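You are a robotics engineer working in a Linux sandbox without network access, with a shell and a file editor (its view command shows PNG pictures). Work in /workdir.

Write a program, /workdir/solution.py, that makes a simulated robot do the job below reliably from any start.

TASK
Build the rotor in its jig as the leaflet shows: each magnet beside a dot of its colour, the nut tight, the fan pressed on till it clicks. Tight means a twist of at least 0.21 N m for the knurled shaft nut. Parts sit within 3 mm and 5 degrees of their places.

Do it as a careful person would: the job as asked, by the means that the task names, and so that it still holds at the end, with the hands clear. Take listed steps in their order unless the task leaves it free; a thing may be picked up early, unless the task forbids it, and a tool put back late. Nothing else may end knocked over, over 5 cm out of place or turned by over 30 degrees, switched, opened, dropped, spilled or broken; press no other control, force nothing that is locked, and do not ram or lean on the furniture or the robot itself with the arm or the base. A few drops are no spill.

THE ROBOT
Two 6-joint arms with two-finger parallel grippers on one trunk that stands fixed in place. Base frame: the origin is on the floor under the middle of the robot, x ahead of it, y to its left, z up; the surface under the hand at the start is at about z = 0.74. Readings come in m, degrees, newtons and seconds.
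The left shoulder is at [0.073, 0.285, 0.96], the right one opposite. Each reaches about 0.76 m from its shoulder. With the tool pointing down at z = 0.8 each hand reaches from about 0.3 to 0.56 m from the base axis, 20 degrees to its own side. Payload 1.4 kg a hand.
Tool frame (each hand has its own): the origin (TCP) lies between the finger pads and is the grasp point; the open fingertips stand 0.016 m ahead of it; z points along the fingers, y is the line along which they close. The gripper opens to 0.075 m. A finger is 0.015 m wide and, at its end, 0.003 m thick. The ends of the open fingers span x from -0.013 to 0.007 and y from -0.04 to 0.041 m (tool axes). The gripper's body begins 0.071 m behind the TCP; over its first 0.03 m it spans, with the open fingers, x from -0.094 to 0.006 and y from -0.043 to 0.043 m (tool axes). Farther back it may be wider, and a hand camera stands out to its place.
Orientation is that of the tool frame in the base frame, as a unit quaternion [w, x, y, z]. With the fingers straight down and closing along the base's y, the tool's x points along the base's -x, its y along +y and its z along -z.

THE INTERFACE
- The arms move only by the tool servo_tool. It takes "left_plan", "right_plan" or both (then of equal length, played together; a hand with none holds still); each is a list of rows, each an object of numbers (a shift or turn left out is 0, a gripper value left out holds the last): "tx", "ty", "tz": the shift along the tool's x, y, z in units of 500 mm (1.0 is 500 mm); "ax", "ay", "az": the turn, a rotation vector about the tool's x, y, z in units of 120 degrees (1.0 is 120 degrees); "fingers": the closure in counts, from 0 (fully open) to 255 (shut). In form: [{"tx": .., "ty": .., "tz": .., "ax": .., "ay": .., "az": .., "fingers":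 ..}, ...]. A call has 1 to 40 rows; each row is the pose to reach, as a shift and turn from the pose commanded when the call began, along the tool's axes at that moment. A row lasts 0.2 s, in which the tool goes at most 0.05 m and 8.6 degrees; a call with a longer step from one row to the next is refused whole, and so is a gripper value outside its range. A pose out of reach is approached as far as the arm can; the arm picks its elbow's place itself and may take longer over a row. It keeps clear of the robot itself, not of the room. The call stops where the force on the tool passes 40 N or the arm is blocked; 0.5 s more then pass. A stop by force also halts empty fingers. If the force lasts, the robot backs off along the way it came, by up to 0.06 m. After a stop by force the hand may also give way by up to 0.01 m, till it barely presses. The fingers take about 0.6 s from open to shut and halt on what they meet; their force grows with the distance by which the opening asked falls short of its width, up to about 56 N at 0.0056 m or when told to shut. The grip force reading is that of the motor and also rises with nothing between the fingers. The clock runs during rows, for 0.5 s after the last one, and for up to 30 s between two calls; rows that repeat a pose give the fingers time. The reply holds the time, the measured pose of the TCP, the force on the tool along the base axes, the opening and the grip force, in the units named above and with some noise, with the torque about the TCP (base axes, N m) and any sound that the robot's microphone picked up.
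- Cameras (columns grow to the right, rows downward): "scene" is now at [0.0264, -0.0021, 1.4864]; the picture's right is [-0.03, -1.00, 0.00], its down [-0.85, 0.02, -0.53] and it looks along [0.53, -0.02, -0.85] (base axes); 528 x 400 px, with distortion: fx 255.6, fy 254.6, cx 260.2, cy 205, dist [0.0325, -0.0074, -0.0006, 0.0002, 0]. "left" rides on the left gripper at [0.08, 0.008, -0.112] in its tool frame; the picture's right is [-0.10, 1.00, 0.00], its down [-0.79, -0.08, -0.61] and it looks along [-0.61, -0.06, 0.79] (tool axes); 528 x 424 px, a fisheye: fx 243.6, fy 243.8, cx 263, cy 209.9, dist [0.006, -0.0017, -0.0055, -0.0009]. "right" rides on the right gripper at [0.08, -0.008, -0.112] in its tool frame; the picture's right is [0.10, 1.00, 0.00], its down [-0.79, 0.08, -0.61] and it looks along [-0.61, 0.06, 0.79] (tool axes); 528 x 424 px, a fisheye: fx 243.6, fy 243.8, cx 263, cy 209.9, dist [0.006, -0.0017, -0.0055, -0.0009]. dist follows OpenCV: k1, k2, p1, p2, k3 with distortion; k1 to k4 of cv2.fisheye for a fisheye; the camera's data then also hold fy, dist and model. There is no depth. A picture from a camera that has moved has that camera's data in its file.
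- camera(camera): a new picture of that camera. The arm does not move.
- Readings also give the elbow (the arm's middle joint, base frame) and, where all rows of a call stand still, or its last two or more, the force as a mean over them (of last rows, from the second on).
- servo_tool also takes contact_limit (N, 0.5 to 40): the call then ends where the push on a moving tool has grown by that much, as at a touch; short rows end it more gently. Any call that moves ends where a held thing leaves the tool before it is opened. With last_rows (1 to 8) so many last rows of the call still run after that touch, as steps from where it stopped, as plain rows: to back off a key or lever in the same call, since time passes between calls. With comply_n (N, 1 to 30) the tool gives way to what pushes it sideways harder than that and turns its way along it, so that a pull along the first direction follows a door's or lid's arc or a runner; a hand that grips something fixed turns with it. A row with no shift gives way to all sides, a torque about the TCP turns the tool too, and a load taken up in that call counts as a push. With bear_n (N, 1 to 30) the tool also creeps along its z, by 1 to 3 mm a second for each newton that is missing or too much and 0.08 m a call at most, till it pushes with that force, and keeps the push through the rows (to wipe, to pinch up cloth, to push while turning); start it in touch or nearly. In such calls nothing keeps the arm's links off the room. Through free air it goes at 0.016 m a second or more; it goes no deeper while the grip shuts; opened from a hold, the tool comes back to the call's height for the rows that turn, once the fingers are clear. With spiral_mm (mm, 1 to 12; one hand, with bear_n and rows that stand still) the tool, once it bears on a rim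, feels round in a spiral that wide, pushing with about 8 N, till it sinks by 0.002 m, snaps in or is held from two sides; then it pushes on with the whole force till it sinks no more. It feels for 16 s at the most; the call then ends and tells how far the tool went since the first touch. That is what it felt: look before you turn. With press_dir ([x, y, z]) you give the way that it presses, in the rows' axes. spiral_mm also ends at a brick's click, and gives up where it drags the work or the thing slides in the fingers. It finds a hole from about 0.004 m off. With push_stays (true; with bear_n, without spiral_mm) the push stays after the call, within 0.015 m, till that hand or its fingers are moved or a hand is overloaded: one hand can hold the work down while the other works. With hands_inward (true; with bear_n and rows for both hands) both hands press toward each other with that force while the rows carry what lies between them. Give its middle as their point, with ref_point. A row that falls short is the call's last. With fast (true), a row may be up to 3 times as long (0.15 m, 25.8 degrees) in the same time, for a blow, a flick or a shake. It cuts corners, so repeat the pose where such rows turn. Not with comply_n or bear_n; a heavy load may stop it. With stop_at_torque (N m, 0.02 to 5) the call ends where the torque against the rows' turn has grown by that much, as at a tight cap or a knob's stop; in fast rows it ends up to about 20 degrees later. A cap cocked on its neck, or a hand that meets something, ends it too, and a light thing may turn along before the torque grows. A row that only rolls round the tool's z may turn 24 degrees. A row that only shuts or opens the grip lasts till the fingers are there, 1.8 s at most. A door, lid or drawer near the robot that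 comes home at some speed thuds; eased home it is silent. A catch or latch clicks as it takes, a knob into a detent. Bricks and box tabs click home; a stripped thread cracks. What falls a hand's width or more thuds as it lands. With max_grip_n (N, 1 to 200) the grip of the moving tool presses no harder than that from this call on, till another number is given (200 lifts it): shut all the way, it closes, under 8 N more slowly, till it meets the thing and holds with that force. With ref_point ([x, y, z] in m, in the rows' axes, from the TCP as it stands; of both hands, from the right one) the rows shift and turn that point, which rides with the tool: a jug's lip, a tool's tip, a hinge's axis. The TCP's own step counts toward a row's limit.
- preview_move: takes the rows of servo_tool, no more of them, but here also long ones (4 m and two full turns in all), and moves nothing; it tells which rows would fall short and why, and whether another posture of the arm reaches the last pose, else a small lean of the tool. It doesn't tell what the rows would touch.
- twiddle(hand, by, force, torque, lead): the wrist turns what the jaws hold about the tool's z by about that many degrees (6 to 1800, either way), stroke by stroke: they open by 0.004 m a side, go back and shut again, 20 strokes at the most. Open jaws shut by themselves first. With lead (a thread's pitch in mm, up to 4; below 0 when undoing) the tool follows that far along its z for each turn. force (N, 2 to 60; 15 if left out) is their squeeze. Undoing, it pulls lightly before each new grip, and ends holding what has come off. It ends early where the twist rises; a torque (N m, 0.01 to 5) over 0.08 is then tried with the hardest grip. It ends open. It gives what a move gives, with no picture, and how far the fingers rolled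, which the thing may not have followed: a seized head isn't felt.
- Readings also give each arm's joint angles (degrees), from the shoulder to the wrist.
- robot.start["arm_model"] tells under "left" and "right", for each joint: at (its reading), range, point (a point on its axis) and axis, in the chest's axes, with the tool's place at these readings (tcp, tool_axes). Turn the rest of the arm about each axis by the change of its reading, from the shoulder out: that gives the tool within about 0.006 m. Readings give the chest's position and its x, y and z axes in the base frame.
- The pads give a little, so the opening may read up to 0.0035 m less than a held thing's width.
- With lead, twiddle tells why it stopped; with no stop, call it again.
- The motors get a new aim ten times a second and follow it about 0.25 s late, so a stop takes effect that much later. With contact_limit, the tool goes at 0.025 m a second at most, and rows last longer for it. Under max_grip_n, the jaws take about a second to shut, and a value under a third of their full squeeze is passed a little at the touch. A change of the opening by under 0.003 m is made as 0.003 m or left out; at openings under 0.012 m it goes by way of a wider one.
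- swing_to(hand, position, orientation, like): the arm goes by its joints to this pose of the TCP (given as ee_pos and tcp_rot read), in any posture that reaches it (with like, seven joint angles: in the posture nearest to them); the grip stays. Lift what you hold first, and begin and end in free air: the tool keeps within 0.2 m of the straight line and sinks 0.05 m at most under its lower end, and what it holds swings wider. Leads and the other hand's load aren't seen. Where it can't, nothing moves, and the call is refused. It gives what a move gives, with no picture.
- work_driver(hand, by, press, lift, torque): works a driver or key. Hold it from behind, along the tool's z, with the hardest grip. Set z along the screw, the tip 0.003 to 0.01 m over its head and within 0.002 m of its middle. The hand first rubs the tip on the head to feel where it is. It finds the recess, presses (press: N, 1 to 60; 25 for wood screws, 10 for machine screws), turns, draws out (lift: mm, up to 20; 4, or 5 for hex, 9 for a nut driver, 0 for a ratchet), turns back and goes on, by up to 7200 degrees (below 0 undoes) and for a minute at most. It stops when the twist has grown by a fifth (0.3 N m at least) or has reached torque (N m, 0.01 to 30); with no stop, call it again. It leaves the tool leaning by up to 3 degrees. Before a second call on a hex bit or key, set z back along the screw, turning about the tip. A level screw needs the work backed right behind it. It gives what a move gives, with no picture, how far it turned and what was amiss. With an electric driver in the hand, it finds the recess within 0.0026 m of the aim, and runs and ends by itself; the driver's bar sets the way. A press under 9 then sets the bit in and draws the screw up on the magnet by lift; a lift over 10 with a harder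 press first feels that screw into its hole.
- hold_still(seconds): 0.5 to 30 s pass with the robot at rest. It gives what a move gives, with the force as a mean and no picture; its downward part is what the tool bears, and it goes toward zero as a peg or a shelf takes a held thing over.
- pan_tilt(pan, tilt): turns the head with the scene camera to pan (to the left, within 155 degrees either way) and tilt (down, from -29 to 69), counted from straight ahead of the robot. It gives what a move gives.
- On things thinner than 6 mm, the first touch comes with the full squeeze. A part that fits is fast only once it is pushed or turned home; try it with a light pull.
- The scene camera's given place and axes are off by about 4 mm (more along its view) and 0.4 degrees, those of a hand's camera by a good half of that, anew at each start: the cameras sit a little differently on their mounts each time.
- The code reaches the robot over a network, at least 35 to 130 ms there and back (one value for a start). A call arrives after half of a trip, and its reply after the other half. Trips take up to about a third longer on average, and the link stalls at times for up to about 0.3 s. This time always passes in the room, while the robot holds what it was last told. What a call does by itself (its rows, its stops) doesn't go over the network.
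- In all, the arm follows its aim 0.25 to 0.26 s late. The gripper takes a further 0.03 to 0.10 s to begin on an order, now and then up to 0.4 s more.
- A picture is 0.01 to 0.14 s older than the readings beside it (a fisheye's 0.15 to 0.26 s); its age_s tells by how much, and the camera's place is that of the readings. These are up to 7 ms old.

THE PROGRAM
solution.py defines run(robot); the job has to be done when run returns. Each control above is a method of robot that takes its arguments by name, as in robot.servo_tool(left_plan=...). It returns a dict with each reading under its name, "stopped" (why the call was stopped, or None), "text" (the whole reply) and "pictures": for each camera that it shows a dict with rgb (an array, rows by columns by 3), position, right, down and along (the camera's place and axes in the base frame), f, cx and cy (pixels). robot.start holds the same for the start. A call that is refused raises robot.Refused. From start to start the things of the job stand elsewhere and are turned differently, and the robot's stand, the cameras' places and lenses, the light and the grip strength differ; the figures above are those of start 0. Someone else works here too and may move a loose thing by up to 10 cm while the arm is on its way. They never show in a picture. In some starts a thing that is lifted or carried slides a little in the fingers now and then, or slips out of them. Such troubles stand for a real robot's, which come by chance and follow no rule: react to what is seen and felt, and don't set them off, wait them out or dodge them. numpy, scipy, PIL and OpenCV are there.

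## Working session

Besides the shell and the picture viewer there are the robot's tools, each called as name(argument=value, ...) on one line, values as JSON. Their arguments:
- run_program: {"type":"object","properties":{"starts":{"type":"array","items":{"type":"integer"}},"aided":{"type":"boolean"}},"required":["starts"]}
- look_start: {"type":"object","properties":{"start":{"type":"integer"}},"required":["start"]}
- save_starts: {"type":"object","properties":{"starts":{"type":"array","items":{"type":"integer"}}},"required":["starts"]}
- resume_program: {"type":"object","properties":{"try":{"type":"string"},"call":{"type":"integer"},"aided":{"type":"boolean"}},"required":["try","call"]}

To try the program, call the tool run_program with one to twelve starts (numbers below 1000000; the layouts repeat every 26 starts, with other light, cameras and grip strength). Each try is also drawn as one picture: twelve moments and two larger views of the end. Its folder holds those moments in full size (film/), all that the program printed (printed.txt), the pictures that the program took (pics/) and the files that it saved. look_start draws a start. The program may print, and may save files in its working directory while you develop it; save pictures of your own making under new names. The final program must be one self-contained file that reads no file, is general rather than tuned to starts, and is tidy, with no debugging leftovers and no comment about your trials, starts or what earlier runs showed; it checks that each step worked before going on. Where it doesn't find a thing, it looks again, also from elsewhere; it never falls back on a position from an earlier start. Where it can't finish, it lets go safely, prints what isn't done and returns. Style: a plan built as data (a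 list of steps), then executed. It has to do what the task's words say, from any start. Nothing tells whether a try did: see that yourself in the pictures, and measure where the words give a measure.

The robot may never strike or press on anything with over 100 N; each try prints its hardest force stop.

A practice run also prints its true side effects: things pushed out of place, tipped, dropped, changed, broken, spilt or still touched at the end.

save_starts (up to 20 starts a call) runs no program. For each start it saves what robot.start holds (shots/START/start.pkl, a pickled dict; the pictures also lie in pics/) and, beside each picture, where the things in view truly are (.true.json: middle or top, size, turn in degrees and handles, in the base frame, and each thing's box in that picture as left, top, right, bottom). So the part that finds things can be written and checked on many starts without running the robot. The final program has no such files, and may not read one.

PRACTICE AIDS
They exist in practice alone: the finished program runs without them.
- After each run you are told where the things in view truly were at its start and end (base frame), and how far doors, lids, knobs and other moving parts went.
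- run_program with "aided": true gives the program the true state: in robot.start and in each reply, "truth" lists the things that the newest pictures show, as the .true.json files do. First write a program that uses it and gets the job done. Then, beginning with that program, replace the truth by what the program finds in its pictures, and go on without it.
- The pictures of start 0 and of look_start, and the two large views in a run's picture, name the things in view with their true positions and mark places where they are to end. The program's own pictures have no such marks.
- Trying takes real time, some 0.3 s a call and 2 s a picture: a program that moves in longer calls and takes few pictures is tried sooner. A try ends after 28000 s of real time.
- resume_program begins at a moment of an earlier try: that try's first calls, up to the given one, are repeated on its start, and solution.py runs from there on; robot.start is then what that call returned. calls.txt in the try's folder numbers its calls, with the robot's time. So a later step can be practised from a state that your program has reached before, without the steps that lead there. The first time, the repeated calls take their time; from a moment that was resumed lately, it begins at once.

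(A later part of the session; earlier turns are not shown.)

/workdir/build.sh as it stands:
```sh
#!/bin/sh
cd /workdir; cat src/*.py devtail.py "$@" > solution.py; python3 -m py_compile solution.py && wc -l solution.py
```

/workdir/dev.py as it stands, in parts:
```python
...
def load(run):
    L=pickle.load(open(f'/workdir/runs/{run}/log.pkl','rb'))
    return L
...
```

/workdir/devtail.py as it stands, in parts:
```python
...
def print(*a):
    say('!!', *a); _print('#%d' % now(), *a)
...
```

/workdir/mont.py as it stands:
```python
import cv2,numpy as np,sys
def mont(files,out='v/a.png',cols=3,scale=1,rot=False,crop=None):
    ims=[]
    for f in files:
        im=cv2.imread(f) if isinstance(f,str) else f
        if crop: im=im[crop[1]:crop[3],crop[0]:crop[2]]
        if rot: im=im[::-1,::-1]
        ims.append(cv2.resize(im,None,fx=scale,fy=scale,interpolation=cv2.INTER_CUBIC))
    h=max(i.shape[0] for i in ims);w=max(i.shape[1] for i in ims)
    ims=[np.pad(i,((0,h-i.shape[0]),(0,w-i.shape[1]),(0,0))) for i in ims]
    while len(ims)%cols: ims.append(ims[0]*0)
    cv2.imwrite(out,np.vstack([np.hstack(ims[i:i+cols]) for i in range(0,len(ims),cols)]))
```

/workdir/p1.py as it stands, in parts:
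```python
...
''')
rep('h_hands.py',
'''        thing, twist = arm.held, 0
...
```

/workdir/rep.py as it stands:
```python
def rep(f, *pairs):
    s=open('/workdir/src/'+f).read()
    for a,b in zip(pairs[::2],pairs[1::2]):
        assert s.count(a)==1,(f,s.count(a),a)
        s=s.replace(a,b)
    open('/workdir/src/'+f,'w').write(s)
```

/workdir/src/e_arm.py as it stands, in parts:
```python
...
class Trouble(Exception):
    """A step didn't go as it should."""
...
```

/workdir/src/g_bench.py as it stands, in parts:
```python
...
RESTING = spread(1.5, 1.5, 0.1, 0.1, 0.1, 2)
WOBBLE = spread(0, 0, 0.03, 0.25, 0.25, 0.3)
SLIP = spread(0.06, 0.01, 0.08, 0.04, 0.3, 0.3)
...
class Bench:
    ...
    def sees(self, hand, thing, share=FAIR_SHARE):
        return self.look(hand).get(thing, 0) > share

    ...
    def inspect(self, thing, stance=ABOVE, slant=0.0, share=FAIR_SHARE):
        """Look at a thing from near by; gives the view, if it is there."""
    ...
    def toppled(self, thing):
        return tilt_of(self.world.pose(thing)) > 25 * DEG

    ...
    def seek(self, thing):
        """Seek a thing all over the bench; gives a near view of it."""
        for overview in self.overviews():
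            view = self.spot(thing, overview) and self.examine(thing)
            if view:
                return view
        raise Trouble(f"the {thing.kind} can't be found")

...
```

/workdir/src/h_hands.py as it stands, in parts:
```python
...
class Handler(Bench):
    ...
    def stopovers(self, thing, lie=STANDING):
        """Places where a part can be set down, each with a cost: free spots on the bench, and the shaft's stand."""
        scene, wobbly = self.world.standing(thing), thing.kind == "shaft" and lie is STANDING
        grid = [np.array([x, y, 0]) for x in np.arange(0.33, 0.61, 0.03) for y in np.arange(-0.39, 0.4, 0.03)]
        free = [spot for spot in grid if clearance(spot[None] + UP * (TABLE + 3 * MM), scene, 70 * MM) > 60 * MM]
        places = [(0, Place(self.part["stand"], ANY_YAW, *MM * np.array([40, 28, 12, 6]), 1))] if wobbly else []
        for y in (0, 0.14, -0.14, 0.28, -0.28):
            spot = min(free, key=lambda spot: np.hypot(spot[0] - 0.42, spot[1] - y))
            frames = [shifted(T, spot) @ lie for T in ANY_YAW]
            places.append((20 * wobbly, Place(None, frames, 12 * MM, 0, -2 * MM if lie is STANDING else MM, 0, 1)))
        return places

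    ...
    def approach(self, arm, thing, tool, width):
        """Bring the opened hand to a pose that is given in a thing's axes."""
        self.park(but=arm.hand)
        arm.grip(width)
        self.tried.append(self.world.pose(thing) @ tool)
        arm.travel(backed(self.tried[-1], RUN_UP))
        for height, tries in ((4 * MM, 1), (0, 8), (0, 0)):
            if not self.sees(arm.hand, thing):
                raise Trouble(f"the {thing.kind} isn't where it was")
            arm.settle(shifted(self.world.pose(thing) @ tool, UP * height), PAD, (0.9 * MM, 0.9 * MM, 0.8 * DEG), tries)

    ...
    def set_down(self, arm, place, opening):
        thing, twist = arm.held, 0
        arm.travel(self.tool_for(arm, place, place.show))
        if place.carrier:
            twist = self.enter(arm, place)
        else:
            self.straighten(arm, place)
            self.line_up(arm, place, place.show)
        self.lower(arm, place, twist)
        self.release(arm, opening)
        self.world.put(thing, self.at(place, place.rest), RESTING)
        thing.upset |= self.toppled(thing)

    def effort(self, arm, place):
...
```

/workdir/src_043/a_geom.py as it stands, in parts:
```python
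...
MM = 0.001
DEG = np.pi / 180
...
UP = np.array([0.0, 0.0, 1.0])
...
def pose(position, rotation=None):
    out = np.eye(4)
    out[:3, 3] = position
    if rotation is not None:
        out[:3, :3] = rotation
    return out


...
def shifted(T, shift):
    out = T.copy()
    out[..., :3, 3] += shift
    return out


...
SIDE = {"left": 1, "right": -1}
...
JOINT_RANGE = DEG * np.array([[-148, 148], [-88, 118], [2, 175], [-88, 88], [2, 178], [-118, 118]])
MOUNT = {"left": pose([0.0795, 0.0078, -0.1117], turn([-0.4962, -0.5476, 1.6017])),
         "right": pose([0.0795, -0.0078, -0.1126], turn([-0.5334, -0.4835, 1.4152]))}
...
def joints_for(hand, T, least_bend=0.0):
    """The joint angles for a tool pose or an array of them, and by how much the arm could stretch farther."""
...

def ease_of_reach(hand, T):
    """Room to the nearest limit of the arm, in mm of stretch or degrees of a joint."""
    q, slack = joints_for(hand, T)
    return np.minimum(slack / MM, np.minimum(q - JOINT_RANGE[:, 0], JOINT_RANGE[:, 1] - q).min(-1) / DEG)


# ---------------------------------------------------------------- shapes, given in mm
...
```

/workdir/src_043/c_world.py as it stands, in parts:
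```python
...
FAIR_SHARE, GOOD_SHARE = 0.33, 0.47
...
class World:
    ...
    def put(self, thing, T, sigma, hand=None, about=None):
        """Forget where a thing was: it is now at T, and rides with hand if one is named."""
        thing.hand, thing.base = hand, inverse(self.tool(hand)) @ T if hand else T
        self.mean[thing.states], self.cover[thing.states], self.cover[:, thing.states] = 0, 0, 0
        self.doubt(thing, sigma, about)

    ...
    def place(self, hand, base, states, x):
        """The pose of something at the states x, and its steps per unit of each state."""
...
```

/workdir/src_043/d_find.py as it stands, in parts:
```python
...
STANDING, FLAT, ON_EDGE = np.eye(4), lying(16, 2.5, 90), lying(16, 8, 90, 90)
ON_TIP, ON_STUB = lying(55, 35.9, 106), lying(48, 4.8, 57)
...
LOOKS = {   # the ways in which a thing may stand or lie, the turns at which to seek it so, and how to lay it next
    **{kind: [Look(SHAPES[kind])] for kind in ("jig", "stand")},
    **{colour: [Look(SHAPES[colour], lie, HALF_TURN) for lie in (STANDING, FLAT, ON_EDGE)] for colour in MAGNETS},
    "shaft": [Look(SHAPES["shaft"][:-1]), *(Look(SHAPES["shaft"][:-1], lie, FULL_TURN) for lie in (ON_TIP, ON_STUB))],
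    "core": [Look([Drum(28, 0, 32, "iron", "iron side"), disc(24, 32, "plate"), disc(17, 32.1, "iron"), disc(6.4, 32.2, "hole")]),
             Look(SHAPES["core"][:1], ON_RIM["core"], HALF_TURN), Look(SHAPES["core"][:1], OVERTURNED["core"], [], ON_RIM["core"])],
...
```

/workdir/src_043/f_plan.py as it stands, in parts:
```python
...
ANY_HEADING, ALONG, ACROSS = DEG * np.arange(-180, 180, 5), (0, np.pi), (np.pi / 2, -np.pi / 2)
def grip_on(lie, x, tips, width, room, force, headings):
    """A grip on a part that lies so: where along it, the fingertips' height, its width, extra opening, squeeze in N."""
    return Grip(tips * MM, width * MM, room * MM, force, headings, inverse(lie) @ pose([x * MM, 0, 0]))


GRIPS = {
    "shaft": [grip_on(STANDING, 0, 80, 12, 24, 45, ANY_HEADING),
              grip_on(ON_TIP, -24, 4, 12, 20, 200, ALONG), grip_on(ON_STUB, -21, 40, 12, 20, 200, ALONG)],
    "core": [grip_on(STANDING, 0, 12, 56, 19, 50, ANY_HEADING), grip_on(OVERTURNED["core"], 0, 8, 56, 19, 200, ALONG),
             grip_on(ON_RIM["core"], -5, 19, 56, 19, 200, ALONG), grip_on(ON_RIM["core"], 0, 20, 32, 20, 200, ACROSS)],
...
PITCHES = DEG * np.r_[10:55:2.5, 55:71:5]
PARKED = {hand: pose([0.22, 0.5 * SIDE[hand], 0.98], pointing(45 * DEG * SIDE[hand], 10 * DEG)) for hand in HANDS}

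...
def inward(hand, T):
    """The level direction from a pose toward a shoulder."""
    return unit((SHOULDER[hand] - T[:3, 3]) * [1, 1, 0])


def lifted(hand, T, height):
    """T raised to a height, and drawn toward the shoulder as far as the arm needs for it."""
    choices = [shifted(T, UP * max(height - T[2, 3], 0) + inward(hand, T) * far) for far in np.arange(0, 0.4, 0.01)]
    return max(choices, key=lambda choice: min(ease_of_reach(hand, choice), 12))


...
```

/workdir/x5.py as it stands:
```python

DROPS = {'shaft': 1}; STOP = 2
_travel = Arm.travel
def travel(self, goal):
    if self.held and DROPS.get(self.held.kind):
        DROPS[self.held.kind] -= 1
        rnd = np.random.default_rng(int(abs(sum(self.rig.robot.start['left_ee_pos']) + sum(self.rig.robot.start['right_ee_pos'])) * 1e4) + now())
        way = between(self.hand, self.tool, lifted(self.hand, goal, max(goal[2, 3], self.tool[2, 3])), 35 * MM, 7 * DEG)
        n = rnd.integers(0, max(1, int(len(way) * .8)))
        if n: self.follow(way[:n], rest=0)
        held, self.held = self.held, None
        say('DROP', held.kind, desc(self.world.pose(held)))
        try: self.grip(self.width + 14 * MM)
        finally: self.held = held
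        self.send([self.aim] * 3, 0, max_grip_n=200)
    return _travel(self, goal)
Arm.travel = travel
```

```bash
cd /workdir; cat t21.py; cat t43.py; cat t47.py; cat dev.py
```

```text
from dev import *
class FR:
    Refused=Exception
    def __init__(s,st): s.start=st
def hd(h,T): T=T@h.tool;return round(np.arctan2(-T[0,1],T[1,1])/DEG)
def ds(h,T): return f"{h.hand[0]}{'f' if h.grip.width<.006 else ''}{h.cost:.0f}(p{round(np.arccos(-h.tool[2,2])/DEG)},{hd(h,T)})"
for s in [int(a) for a in sys.argv[1:]] or range(26):
    if s==23: continue
    job=Job(FR(start(s)));w=job.world;t0=time.time();out=[];tmax=0
    for k,T in layout(s):
        t=w.add(k,T,RESTING)
        if k in MAGNETS: job.magnets.append(t)
        else: job.part[k]=t
    def bring(t,place):
        global tmax
        for _ in range(4):
            t1=time.time();c,h,stop=job.best_way(t,place);tmax=max(tmax,time.time()-t1)
            if c==np.inf:
                T=w.pose(t);hand=min(HANDS,key=lambda hand: np.linalg.norm(T[:3,3]-SHOULDER[hand]));top=max((s for s in t.shapes if not s.paint),key=lambda s:s.middle[2])
                hh=best_hold([End([pose(T[:3,3]+.65*top.radius*inward(hand,T)+UP*top.high)],5*MM,0)],[grip_on(STANDING,0,1.5,0,0,0,ANY_HEADING)],w.standing(t))
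                out.append('DRAG '+(ds(hh,np.eye(4)) if hh.hand else 'NONE'));w.put(t,shifted(T,.06*inward(hand,T)),RESTING);continue
            T=job.at(stop,stop.rest,h.picks[1]);w.put(t,T,RESTING);out.append(ds(h,T)+('' if stop is place else '>>STAND' if stop.carrier else '>>BENCH'))
            if stop is place: return
        out.append('FAIL')
    for k in ('shaft','core'):
        out.append(k[:2]);bring(job.part[k],job.place_of(k));job.join(job.part[k],job.place_of(k).rest)
    for slot in range(6):
        p=job.slot_place(slot);m=min((m for m in job.magnets if m.kind==MAGNETS[(slot+s)%2]),key=lambda m:job.hold_for(m,p).cost)
        bring(m,p);job.magnets.remove(m);w.remove(m)
    for k in ('ring','nut','fan'):
        out.append(k[:2]);bring(job.part[k],job.place_of(k))
        if k=='nut':
            h,p,a,b=best_swing(w.pose(job.part[k]),GRIPS['nut'][0]);out.append('%s p%d %d'%(h[0],round(p/DEG),round((a-b)/DEG)))
        if k!='fan': job.join(job.part[k],100*MM if k=='nut' else job.place_of(k).rest)
    hh=best_hold([End([w.pose(job.part['fan'])@pose(UP*.015)],5*MM,0)],[grip_on(STANDING,0,1.5,16,0,0,ANY_HEADING)],w.standing(job.part['fan']));out.append(ds(hh,w.pose(job.part['fan'])))
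    print(s,'%.0f/%.0fs'%(tmax,time.time()-t0),*out,flush=True)
# planner dry run for toppled things: t43 kind lie n seed
from dev import *
class FR:
    Refused=Exception
    def __init__(s,st): s.start=st
kind=sys.argv[1];lie=globals()[sys.argv[2]];rng=np.random.default_rng(int(sys.argv[4]))
def ds(h,T):
    t=T@h.tool;p=np.arctan2(t[2,0]*-1,-t[2,2])/DEG
    return f"{h.hand[0]}w{h.grip.width*1e3:.0f}c{h.cost:.0f}p{p:.0f}"
for i in range(int(sys.argv[3])):
    s=int(rng.choice([x for x in range(26) if x!=23]));job=Job(FR(start(s)));w=job.world;t0=time.time();out=[]
    for k,T in layout(s):
        t=w.add(k,T,RESTING)
        if k in MAGNETS: job.magnets.append(t)
        else: job.part[k]=t
    if kind in MAGNETS:
        for k in ('shaft','core'): p=job.place_of(k);w.put(job.part[k],job.at(p,p.rest),RESTING);job.join(job.part[k],p.rest)
        rng.shuffle(job.magnets)
        for m in job.magnets[:rng.integers(0,5)]: w.remove(m)
        t=job.magnets[-1];place=job.slot_place(rng.integers(6))
    else: t=job.part[kind];place=job.place_of(kind)
    p0=w.pose(t)[:3,3]
    while True:
        xy=p0[:2]+rng.normal(size=2)*.04;yaw=rng.uniform(-90,90)*DEG if kind in MAGNETS else rng.uniform(-180,180)*DEG;ok=False
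        for z in (0,4.6*MM):
            T=upright(*xy,TABLE+z,yaw)@lie;P=carry(T,cloud(SHAPES[kind],2*MM))
            if clearance(P+UP*.0005,w.standing(t))>0 and (z==0 or clearance(carry(T,UP[None]*.016)*[1,1,0]+UP*(TABLE+.002),w.standing(t))<0): ok=True;break
        if ok: break
    w.put(t,T,RESTING);out.append('(%d,%d,%d) %d'%(*(xy*1e3),z*1e3,yaw/DEG))
    for _ in range(5):
        c,h,stop=job.best_way(t,place)
        if c==np.inf: out.append('DRAG');break
        T0=w.pose(t);T=job.at(stop,stop.rest,h.picks[1]);w.put(t,T,RESTING);out.append(ds(h,T0)+'>'+ds(h,T).split('p')[1]+('' if stop is place else ' STAND' if stop.carrier else ' LIE' if job.toppled(t) else ' UP'))
        if stop is place: break
    print(s,'%.0fs'%(time.time()-t0),*out,flush=True)
# planner: turn by 90 degrees. t47 kind FROM TO n
from dev import *
class FR:
    Refused=Exception
    def __init__(s,st): s.start=st
kind=sys.argv[1]
def L(n):
    l=globals()[n];return l[kind] if isinstance(l,dict) else l
a,b=L(sys.argv[2]),L(sys.argv[3])
def ds(h,T):
    t=T@h.tool;p=np.arctan2(t[2,0]*-1,-t[2,2])/DEG
    return f"{h.hand[0]}w{h.grip.width*1e3:.0f}c{h.cost:.0f}p{p:.0f}"
for s in range(int(sys.argv[4])):
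    job=Job(FR(start(s)));w=job.world;t0=time.time()
    for k,T in layout(s):
        t=w.add(k,T,RESTING)
        if k not in MAGNETS: job.part[k]=t
    t=job.part[kind];T=w.pose(t)@a;w.put(t,T,RESTING);out=[]
    for c,stop in job.stopovers(t,b):
        h=best_hold([End(T@ANY_YAW,job.rise(t),1),job.end(stop)],[g._replace(headings=ALONG if len(g.headings)>2 else g.headings) for g in GRIPS[kind]],w.standing(t))
        out.append(ds(h,T@ANY_YAW[h.picks[0]])+'>'+ds(h,job.at(stop,0,h.picks[1])).split('p')[1] if h.hand else '-')
    print(s,(T[:2,3]*1e3).round(),'%.0fs'%(time.time()-t0),*out,flush=True)
import os
os.environ['OMP_NUM_THREADS']=os.environ['OPENBLAS_NUM_THREADS']='1'
import glob,pickle
for f in sorted(glob.glob('/workdir/src/*.py')): exec(compile(open(f).read(),f,'exec'))
from mont import mont
np.set_printoptions(linewidth=200,precision=2,suppress=True)
def overlay(scene,pic,C,scale=3,bodies=None,spacing=3,gamma=.75):
    O=Outline(scene,pic,C,[k for k in range(len(scene)) if any(s.outline for s in scene[k][0])] if bodies is None else bodies,spacing)
    im=cv2.resize((255*(pic.rgb/255.)**gamma).astype(np.uint8)[...,::-1],None,fx=scale,fy=scale,interpolation=cv2.INTER_CUBIC)
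    for u in pic.pixels(O.ray@C[:3,:3]): cv2.circle(im,(int(round((u[0]+.5)*scale-.5)),int(round((u[1]+.5)*scale-.5))),1 if scale>2 else 0,(255,0,255),-1)
    return im
def start(s): return pickle.load(open(f'/workdir/shots/{s}/start.pkl','rb'))
def readpose(st,h):
    q=st[h+'_tcp_rot'];return pose(st[h+'_ee_pos'],Rotation.from_quat(q[1:]+q[:1]).as_matrix())
KIND={'collared shaft':'shaft','slotted core':'core','brass end ring':'ring','knurled shaft nut':'nut','cooling fan':'fan','magnet holder':'holder','shaft holder':'stand','red magnet':'red','blue magnet':'blue'}
def truthposes(T):
    out=[]
    for t in T:
        k=KIND.get(t['name'])
        if k: out.append((k,upright(*t['centre'][:2],t['foot_top_z'][0],(t['yaw']+(0 if k=='holder' else 90))*DEG)))
    return out
STAND={23:(.605,.19),6:(.655,.19),10:(.655,.29),14:(.605,.19)}
def layout(s):
    import truth
    L=truthposes(truth.things(s%26))
    if not any(k=='stand' for k,T in L): L.append(('stand',upright(*STAND[s%26],TABLE)))
    S=[T for k,T in L if k=='stand'][0]
    return [('jig',upright(S[0,3]-.07,S[1,3]-.14,TABLE))]+L
def mmdeg(v): return np.asarray(v)*[1e3,1e3,1e3,1/DEG,1/DEG,1/DEG]
def show(w,name,pic,scale=3,**k):
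    im=overlay(w.scene(),pic,w.camera(name,pic,w.mean)[0],scale,**k)
    return im if name=='scene' else im[::-1,::-1]
def load(run):
    L=pickle.load(open(f'/workdir/runs/{run}/log.pkl','rb'))
    return L
def unpack(p): return Picture({**p,'rgb':cv2.imdecode(p['rgb'],1)})
import sys,types,io
class U(pickle.Unpickler):
    def find_class(self,m,n): return globals()[n] if m=='sol' else super().find_class(m,n)
def unp(b): return U(io.BytesIO(b)).load()
def looks(run):
    "yield (n,name,options,picture,before,after)"
    pic=None
    for e in load(run):
        if e[0]=='call' and e[4].get('pictures'): pic=e[4]['pictures']
        if e[0]=='obs': yield e[1],e[2],e[3],unpack(pic[e[2]]),e[4],e[5]
def findrun(r):
    return os.path.basename(sorted(glob.glob(f'/workdir/runs/{r}*'))[0])

def _old(self,n):
    if n in ('top','side') and 'colour' in self.__dict__: return self.colour[self.planes[:,2].argmax() if n=='top' else self.planes[:,2].argmin()]
    raise AttributeError(n)
Block.__getattr__=_old
```

```bash
cd /workdir; for s in 3 4 6 10 13 16 18 19; do echo "=== $s"; grep -n "DROP" runs/045_start$s/trace.txt; grep -E "^!!|^way|^located|^attached|^rests" runs/045_start$s/trace.txt | cut -c1-170 | head -14; done
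```

```text
=== 3
22:DROP shaft (453.6 130.7 17.6) tilt 11.8,0.4 yaw 174.0
located shaft (441.4 124.2 0.1) tilt 0.0,0.0 yaw -168.0 TRUE (440 122 0) tilt 0 yaw 193 
way shaft 12.2 left cost 1.5 w12 pitch 38 via (606.6 191.7 -0.0) tilt -0.0,0.0 yaw 104.7
attached shaft (441.1 124.9 0.2) tilt -0.1,-0.3 yaw -166.9 TRUE (440 123 0) tilt 0 yaw 194
!! set the shaft into the jig: the shaft slipped out of the fingers
rests shaft False [-82.3  79.5  -0.1] TRUE (543 220 -25) tilt 100 yaw -19
located shaft (496.2 247.0 33.6) tilt 49.1,-27.4 yaw 147.5 TRUE (543 220 -25) tilt 100 yaw -19 
way shaft 35.1 left cost 7.6 w12 pitch 124 via (405.8 66.9 35.9) tilt 14.3,53.2 yaw -105.0
!! set the shaft into the jig: the grip missed the shaft
rests shaft False [-39.4 196.6  33.4] TRUE (543 220 -25) tilt 100 yaw -19
located shaft (496.2 247.0 34.2) tilt 48.9,-27.8 yaw 150.3 TRUE (543 220 -25) tilt 100 yaw -19 
way shaft 38.2 left cost 7.3 w12 pitch 141 via (447.5 167.6 35.9) tilt -27.5,-47.7 yaw 60.0
!! set the shaft into the jig: the grip missed the shaft
rests shaft False [-39.2 196.8  33.4] TRUE (543 220 -25) tilt 100 yaw -19
located shaft (496.6 246.9 34.1) tilt 48.9,-27.7 yaw 150.5 TRUE (543 220 -25) tilt 100 yaw -19 
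=== 4
22:DROP shaft (606.7 146.5 4.9) tilt 13.5,-8.2 yaw 83.8
located shaft (662.2 132.0 0.0) tilt 0.0,0.0 yaw 108.0 TRUE (659 132 0) tilt 0 yaw 111 
way shaft 4.3 left cost 4.3 w12 pitch 50 direct
attached shaft (662.4 131.5 0.1) tilt -0.1,-0.2 yaw 111.2 TRUE (660 132 0) tilt 1 yaw 111
!! set the shaft into the jig: the shaft slipped out of the fingers
rests shaft False [66.7 46.   0.1] TRUE (682 97 -27) tilt 106 yaw 188
located shaft (642.8 133.0 35.6) tilt 41.7,-36.6 yaw 139.7 TRUE (682 97 -27) tilt 106 yaw 188 
way shaft 53.7 left cost 23.4 w12 pitch 154 via (351.1 -68.9 35.9) tilt 38.9,38.9 yaw -135.0
attached shaft (642.5 133.7 36.3) tilt 42.2,-35.6 yaw 139.4 TRUE (674 99 -32) tilt 106 yaw 157
located shaft (355.0 -69.5 35.9) tilt 38.3,39.6 yaw -134.1 TRUE (390 -32 -32) tilt 106 yaw 241 
way shaft 12.4 left cost 12.4 w12 pitch 73 via (607.4 239.4 -0.0) tilt -0.1,-0.0 yaw -0.5
!! set the shaft into the jig: the shaft isn't where it was
rests shaft False [-181.1 -170.7   35.3] TRUE (390 -32 -32) tilt 106 yaw 241
located shaft (355.0 -69.5 35.9) tilt 38.3,39.5 yaw -134.1 TRUE (390 -32 -32) tilt 106 yaw 241 
way shaft 20.4 left cost 20.4 w12 pitch 73 via (607.6 239.5 -0.0) tilt -0.1,-0.0 yaw -0.4
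=== 6
22:DROP shaft (481.5 88.6 28.0) tilt 4.1,0.7 yaw 39.0
located shaft (440.9 119.5 0.1) tilt 0.0,0.0 yaw 56.0 TRUE (436 118 0) tilt 0 yaw 54 
way shaft 1.4 left cost 1.4 w12 pitch 38 direct
attached shaft (440.5 120.5 0.1) tilt -0.1,-0.3 yaw 54.8 TRUE (436 118 0) tilt 0 yaw 54
!! set the shaft into the jig: the shaft slipped out of the fingers
rests shaft False [-106.6   37.    -0.2] TRUE (385 21 -23) tilt 106 yaw 37
located shaft (431.5 53.9 37.1) tilt -44.0,-32.5 yaw 36.4 TRUE (385 21 -23) tilt 106 yaw 37 
way shaft 21.2 left cost 21.2 w12 pitch 71 via (659.4 190.0 -0.0) tilt -0.1,0.0 yaw -0.2
!! set the shaft into the jig: the shaft isn't where it was
rests shaft False [-157.2    3.3   37.1] TRUE (385 21 -23) tilt 106 yaw 37
located shaft (431.8 53.7 37.3) tilt -44.1,-32.3 yaw 36.3 TRUE (385 21 -23) tilt 106 yaw 37 
way shaft 28.2 left cost 28.2 w12 pitch 71 via (659.6 189.7 -0.0) tilt -0.1,0.0 yaw -0.4
!! set the shaft into the jig: the grip missed the shaft
rests shaft False [-157.1    3.1   36.3] TRUE (387 20 -24) tilt 106 yaw 38
located shaft (432.8 53.0 37.2) tilt -43.7,-32.9 yaw 37.1 TRUE (387 20 -24) tilt 106 yaw 38 
=== 10
22:DROP shaft (476.0 191.4 36.2) tilt 25.4,-9.7 yaw -46.6
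located shaft (444.9 168.0 0.1) tilt 0.0,0.0 yaw -148.0 TRUE (450 163 0) tilt 0 yaw 212 
way shaft 4.3 left cost 4.3 w12 pitch 40 direct
attached shaft (445.7 167.5 0.2) tilt -0.1,0.2 yaw -148.3 TRUE (451 163 1) tilt 0 yaw 212
!! set the shaft into the jig: the shaft slipped out of the fingers
rests shaft False [-101.1   35.2   -0.1] TRUE (537 116 -18) tilt 98 yaw -37
!! set the shaft into the jig: the shaft can't be found
rests shaft False [-78.3 304.9   4.7] TRUE (537 116 -18) tilt 98 yaw -37
located shaft (481.3 138.0 32.7) tilt 53.9,-17.0 yaw 158.5 TRUE (537 116 -18) tilt 98 yaw -37 
way shaft inf none via (650.5 296.7 -0.0) tilt -0.1,-0.0 yaw 0.4
!! set the shaft into the jig: the shaft is out of reach
rests shaft False [-100.4  -17.    32.7] TRUE (537 116 -18) tilt 98 yaw -37
located shaft (481.4 138.0 32.4) tilt 53.9,-17.0 yaw 158.9 TRUE (537 116 -18) tilt 98 yaw -37 
way shaft inf none via (650.6 296.6 -0.0) tilt -0.1,-0.0 yaw 0.5
!! set the shaft into the jig: the shaft is out of reach
=== 13
24:DROP shaft (616.6 43.4 6.7) tilt 10.8,4.1 yaw -122.8
located shaft (658.1 -73.3 0.1) tilt 0.0,0.0 yaw -172.0 TRUE (657 -80 0) tilt 0 yaw 187 
way shaft 20.8 left cost 8.7 w12 pitch 60 via (603.2 147.2 -0.0) tilt -0.0,-0.0 yaw -89.8
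attached shaft (657.8 -73.0 0.3) tilt -0.2,0.1 yaw -172.3 TRUE (657 -81 0) tilt 0 yaw 187
!! set the shaft into the jig: the shaft slipped out of the fingers
rests shaft False [84.4 39.3  0.1] TRUE (703 93 -28) tilt 106 yaw 216
located shaft (658.5 68.3 37.0) tilt 42.2,35.0 yaw -135.4 TRUE (703 93 -28) tilt 106 yaw 216 
way shaft inf none via (601.0 149.1 -0.1) tilt -0.1,0.0 yaw 0.5
!! set the shaft into the jig: the shaft isn't where it was
rests shaft False [127.   58.8  37.4] TRUE (703 93 -28) tilt 106 yaw 216
located shaft (657.9 68.6 36.5) tilt 42.7,34.4 yaw -137.5 TRUE (703 93 -28) tilt 106 yaw 216 
way shaft inf none via (600.8 149.2 -0.0) tilt -0.1,0.0 yaw 0.6
!! set the shaft into the jig: the shaft isn't where it was
rests shaft False [128.3  58.6  35.7] TRUE (703 93 -28) tilt 106 yaw 216
located shaft (658.7 67.7 35.9) tilt 41.7,36.0 yaw -139.2 TRUE (703 93 -28) tilt 106 yaw 216 
=== 16
located shaft (597.1 277.1 0.0) tilt 0.0,0.0 yaw 92.0 TRUE (591 272 0) tilt 0 yaw 92 
way shaft 2.7 left cost 2.7 w12 pitch 45 direct
attached shaft (596.1 277.7 0.0) tilt -0.1,-0.2 yaw 93.3 TRUE (590 273 0) tilt 0 yaw 92
!! set the shaft into the jig: the shaft slipped out of the fingers
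rests shaft False [ 61.3 262.1   0.2] TRUE (556 137 -24) tilt 106 yaw 65
located shaft (582.3 189.3 35.9) tilt -21.5,-50.7 yaw 67.1 TRUE (556 137 -24) tilt 106 yaw 65 
way shaft 29.6 right cost 9.6 w12 pitch 61 via (360.0 -270.0 0.0) tilt 0.0,0.0 yaw 0.0
!! set the shaft into the jig: the shaft isn't where it was
rests shaft False [ 41.7 286.2  36.2] TRUE (556 137 -24) tilt 106 yaw 65
located shaft (582.1 189.1 35.9) tilt -21.4,-50.7 yaw 67.1 TRUE (556 137 -24) tilt 106 yaw 65 
way shaft 37.6 right cost 17.6 w12 pitch 61 via (360.0 -270.0 0.0) tilt 0.0,0.0 yaw 0.0
!! set the shaft into the jig: the shaft isn't where it was
rests shaft False [ 42.1 286.1  36.2] TRUE (556 137 -24) tilt 106 yaw 65
located shaft (581.9 189.1 35.9) tilt -21.3,-50.8 yaw 67.3 TRUE (556 137 -24) tilt 106 yaw 65 
=== 18
22:DROP shaft (500.5 110.3 23.6) tilt 10.2,-9.5 yaw -59.2
located shaft (475.1 71.6 0.1) tilt 0.0,0.0 yaw -104.0 TRUE (478 69 0) tilt 0 yaw 254 
way shaft 1.5 left cost 1.5 w12 pitch 38 direct
attached shaft (476.8 71.5 0.2) tilt -0.2,0.2 yaw -105.2 TRUE (480 68 0) tilt 0 yaw 254
!! set the shaft into the jig: the shaft slipped out of the fingers
rests shaft False [-76.3   5.7  -0.1] TRUE (620 -73 -31) tilt 106 yaw -58
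!! set the shaft into the jig: the shaft can't be found
rests shaft False [  96.  -139.8   18. ] TRUE (620 -73 -31) tilt 106 yaw -58
!! set the shaft into the jig: the shaft can't be found
rests shaft False [  28.1 -167.    20.1] TRUE (620 -73 -31) tilt 106 yaw -58
!! set the shaft into the jig: the shaft can't be found
rests shaft False [  90.8 -145.2   29.1] TRUE (620 -73 -31) tilt 106 yaw -58
located shaft (598.3 -62.4 35.5) tilt 51.2,12.0 yaw -169.8 TRUE (620 -73 -31) tilt 106 yaw -58 
way shaft inf none via (650.6 243.4 -0.1) tilt -0.3,-0.1 yaw 0.1
!! set the shaft into the jig: the shaft is out of reach
=== 19
22:DROP shaft (474.0 333.9 19.2) tilt 12.8,-9.2 yaw -117.4
located shaft (400.4 335.7 0.0) tilt 0.0,0.0 yaw -136.0 TRUE (399 330 0) tilt 0 yaw 225 
way shaft 16.5 left cost 3.5 w12 pitch 45 via (657.0 144.7 0.0) tilt -0.0,0.0 yaw -59.8
attached shaft (400.7 335.6 0.1) tilt -0.2,0.2 yaw -136.1 TRUE (399 330 0) tilt 0 yaw 225
!! set the shaft into the jig: the shaft slipped out of the fingers
rests shaft False [-111.8  329.5    0.2] TRUE (544 262 -32) tilt 106 yaw -10
located shaft (495.3 290.2 35.9) tilt 50.5,-22.0 yaw 156.5 TRUE (544 262 -32) tilt 106 yaw -10 
way shaft 43.7 left cost 5.8 w12 pitch 121 via (405.8 6.9 35.9) tilt 14.3,53.2 yaw -105.0
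!! set the shaft into the jig: the grip missed the shaft
rests shaft False [-90.7 283.6  36.3] TRUE (547 269 -31) tilt 106 yaw -2
located shaft (501.7 300.7 35.9) tilt 46.9,-28.8 yaw 148.5 TRUE (547 269 -31) tilt 106 yaw -2 
way shaft 47.4 left cost 1.6 w12 pitch 144 via (420.0 205.0 35.9) tilt -0.0,-55.1 yaw 90.0
!! set the shaft into the jig: the grip missed the shaft
rests shaft False [-83.8 296.6  36.4] TRUE (547 268 -31) tilt 106 yaw -3
located shaft (501.8 301.7 35.9) tilt 46.2,-30.0 yaw 147.0 TRUE (547 268 -31) tilt 106 yaw -3 
```

```bash
cd /workdir; cp -r src src_045; cat > e1.py <<'EOF'
from rep import rep
rep('a_geom.py',
'''def ease_of_reach(hand, T):
    """Room to the nearest limit of the arm, in mm of stretch or degrees of a joint."""
    q, slack = joints_for(hand, T)
    return np.minimum(slack / MM, np.minimum(q - JOINT_RANGE[:, 0], JOINT_RANGE[:, 1] - q).min(-1) / DEG)
''','''def ease_of_reach(hand, T):
    """Room to the nearest limit of the arm, in mm of stretch, degrees of a joint or thirds of a mm to the trunk."""
    q, slack = joints_for(hand, T)
    room = np.minimum(slack, 3 * (T[..., 0, :] @ HEELS.T - LEAST_X).min(-1)) / MM
    return np.minimum(room, np.minimum(q - JOINT_RANGE[:, 0], JOINT_RANGE[:, 1] - q).min(-1) / DEG)
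''',
'''MOUNT = {"left"''','''HEELS = np.array([[-0.044, 0, -0.15, 1], [0.09, 0, -0.165, 1]])   # points behind the wrist and the hand's camera,
LEAST_X = np.array([0.24, 0.18])                                 # and how far ahead of the trunk they have to stay
MOUNT = {"left"''')
rep('f_plan.py',
'''    """T raised to a height, and drawn toward the shoulder as far as the arm needs for it."""
    choices = [shifted(T, UP * max(height - T[2, 3], 0) + inward(hand, T) * far) for far in np.arange(0, 0.4, 0.01)]
''','''    """T raised to a height, and shifted toward the shoulder or away from it as far as the arm needs."""
    choices = [shifted(T, UP * max(height - T[2, 3], 0) + inward(hand, T) * far)
               for far in sorted(np.arange(-15, 40) * 10 * MM, key=abs)]
''',
'pose([0.22, 0.5 * SIDE[hand], 0.98]','pose([0.28, 0.5 * SIDE[hand], 0.98]',
'''    "shaft": [grip_on(STANDING, 0, 80, 12, 24, 45, ANY_HEADING),
              grip_on(ON_TIP, -24, 4, 12, 20, 200, ALONG), grip_on(ON_STUB, -21, 40, 12, 20, 200, ALONG)],
''','''    "shaft": [grip_on(STANDING, 0, 80, 12, 24, 45, ANY_HEADING), grip_on(ON_STUB, -21, 40, 13.4, 20, 200, ALONG),
              grip_on(ON_TIP, -24, 4, 13.4, 20, 200, ALONG[:1]), grip_on(ON_TIP, 42, 23, 12, 20, 200, ALONG[1:]),
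              grip_on(ON_TIP, 17, 39, 5.2, 22, 200, ACROSS)],
''')
rep('h_hands.py',
'''            if not self.sees(arm.hand, thing):
                raise Trouble(f"the {thing.kind} isn't where it was")''',
'''            if not self.sees(arm.hand, thing, FAIR_SHARE / (1 + self.toppled(thing))):
                raise Trouble(f"the {thing.kind} isn't where it was")''',
'''        thing.upset |= self.toppled(thing)
''','''        thing.upset = self.toppled(thing) or thing.upset and not place.carrier
''')
rep('g_bench.py',
'''        """Seek a thing all over the bench; gives a near view of it."""
''','''        """Seek a thing all over the bench, and the shaft in its stand too; gives a near view of it."""
        if thing.kind == "shaft":
            thing.shapes, thing.upset = LOOKS["shaft"][0].shapes, False
            self.world.put(thing, self.world.pose(self.part["stand"]) @ pose(UP * IN_STAND), 2 * RESTING)
            if view := self.inspect(thing, share=GOOD_SHARE):
                return view
''',
'''WOBBLE =''','''IN_STAND = 6 * MM   # the height of the shaft's foot in its stand
WOBBLE =''')
rep('h_hands.py','*MM * np.array([40, 28, 12, 6]), 1))]','40 * MM, 28 * MM, 12 * MM, IN_STAND, 1))]')
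EOF
python3 e1.py; python3 --version; cat > t60.py <<'EOF'
from dev import *
import collections
for r in sorted(glob.glob('runs/043_start*')):
    L=load(os.path.basename(r));n=0;bad=[];lo=[]
    for e in L:
        if e[0]=='aim':
            T=e[3];m=(T[0]@HEELS.T-LEAST_X).min()/MM;n+=1
            if abs(T[1,3])<.45: lo.append(m)
    lo=np.sort(lo);print(r,n,lo[:6].round(),(lo<1.3).sum(),(lo<20).sum())
EOF
python3 t60.py
```

```text
Python 3.13.15
runs/043_start1 540 [ 1. 50. 59. 68. 68. 78.] 1 1
runs/043_start16 248 [-1. 63. 63. 63. 63. 63.] 1 1
runs/043_start17 534 [-7. 64. 65. 68. 68. 73.] 1 1
runs/043_start20 556 [-5.  2. 15. 16. 16. 16.] 1 7
runs/043_start21 507 [-39. -31. -18. -18. -18. -18.] 14 17
runs/043_start22 576 [-580. -543. -537. -512. -512. -511.] 83 83
runs/043_start23 794 [-8.  1. 14. 14. 23. 41.] 2 4
runs/043_start24 642 [50. 52. 63. 63. 66. 67.] 0 0
runs/043_start25 377 [-38. -13.  -4.   5.   6.   6.] 3 16
runs/043_start26 554 [-24.  -8.  -8.  -4.  -4.  -4.] 10 11
runs/043_start35 543 [27. 46. 47. 48. 49. 49.] 0 0
runs/043_start7 580 [ 2. 12. 32. 32. 32. 33.] 0 2
```

```bash
cd /workdir; sed 's#/workdir/src/#/workdir/src_045/#' dev.py > dev45.py; sed 's/from dev import/from dev45 import/' t21.py > t21o.py; (timeout 570 python3 t21.py > v/new21.txt 2>&1 &) ; timeout 570 python3 t21o.py > v/old21.txt 2>&1; sleep 5; wc -l v/*21.txt; diff <(cut -d' ' -f1,3- v/old21.txt) <(cut -d' ' -f1,3- v/new21.txt)
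```

```text
  25 v/new21.txt
  25 v/old21.txt
  50 total
1c1
< 0 sh r2(p42,30) co r1(p33,25) r3(p30,0) r3(p30,60) rf4(p35,30) r3(p30,0) r3(p30,60) rf5(p35,30) ri r4(p35,25) nu r1(p32,25) r p30 104 fa r1(p38,5) r3(p33,25)
---
> 0 sh r2(p42,30) co r1(p33,45) r3(p30,0) r3(p30,60) rf4(p35,30) r3(p30,0) r3(p30,60) rf5(p35,30) ri r4(p35,25) nu r1(p32,25) r p30 104 fa r1(p38,5) r3(p33,25)
15c15
< 14 sh l3(p35,25) co l4(p38,25) l3(p35,0) r3(p38,60) l4(p38,-60) l4(p35,0) lf3(p38,-30) lf4(p43,30) ri l1(p33,-30) nu r1(p40,35) l p30 104 fa r1(p40,35) l3(p35,-30)
---
> 14 sh l3(p35,25) co l4(p38,25) l3(p30,0) r3(p38,60) l4(p38,-60) l4(p33,0) lf3(p38,-30) lf4(p43,30) ri l1(p33,-30) nu r1(p40,35) l p30 104 fa r1(p40,35) l3(p35,-30)
22c22
< 21 sh l1(p30,-20) co r2(p40,45) l2(p30,0) r3(p35,60) l3(p30,-60) l3(p30,0) lf3(p35,-30) l2(p30,-60) ri l1(p30,-25) nu l3(p33,-30) l p30 104 fa r1(p40,45) l3(p30,-25)
---
> 21 sh l1(p30,-20) co r2(p40,45) l2(p30,0) r3(p35,60) l3(p30,-60) l4(p18,0) lf3(p35,-30) lf3(p35,30) ri l1(p30,-25) nu l3(p33,-30) l p30 104 fa r1(p40,45) l3(p30,-25)
25c25
< 25 sh l10(p60,45) co l1(p33,-30) l3(p33,0) r3(p38,60) l4(p35,-60) l4(p33,0) lf3(p35,-30) l3(p35,-60) ri l1(p33,-30) nu r4(p48,55) l p30 104 fa r2(p43,35) l3(p35,-30)
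---
> 25 sh l10(p60,45) co l1(p33,-30) l3(p33,0) r3(p38,60) l4(p35,-60) l4(p35,0) lf3(p35,-30) l3(p25,-60) ri l1(p33,-30) nu r4(p48,55) l p30 104 fa r2(p43,35) l3(p35,-30)
```

```bash
cd /workdir; ./build.sh x5.py
```

```text
1993 solution.py
```

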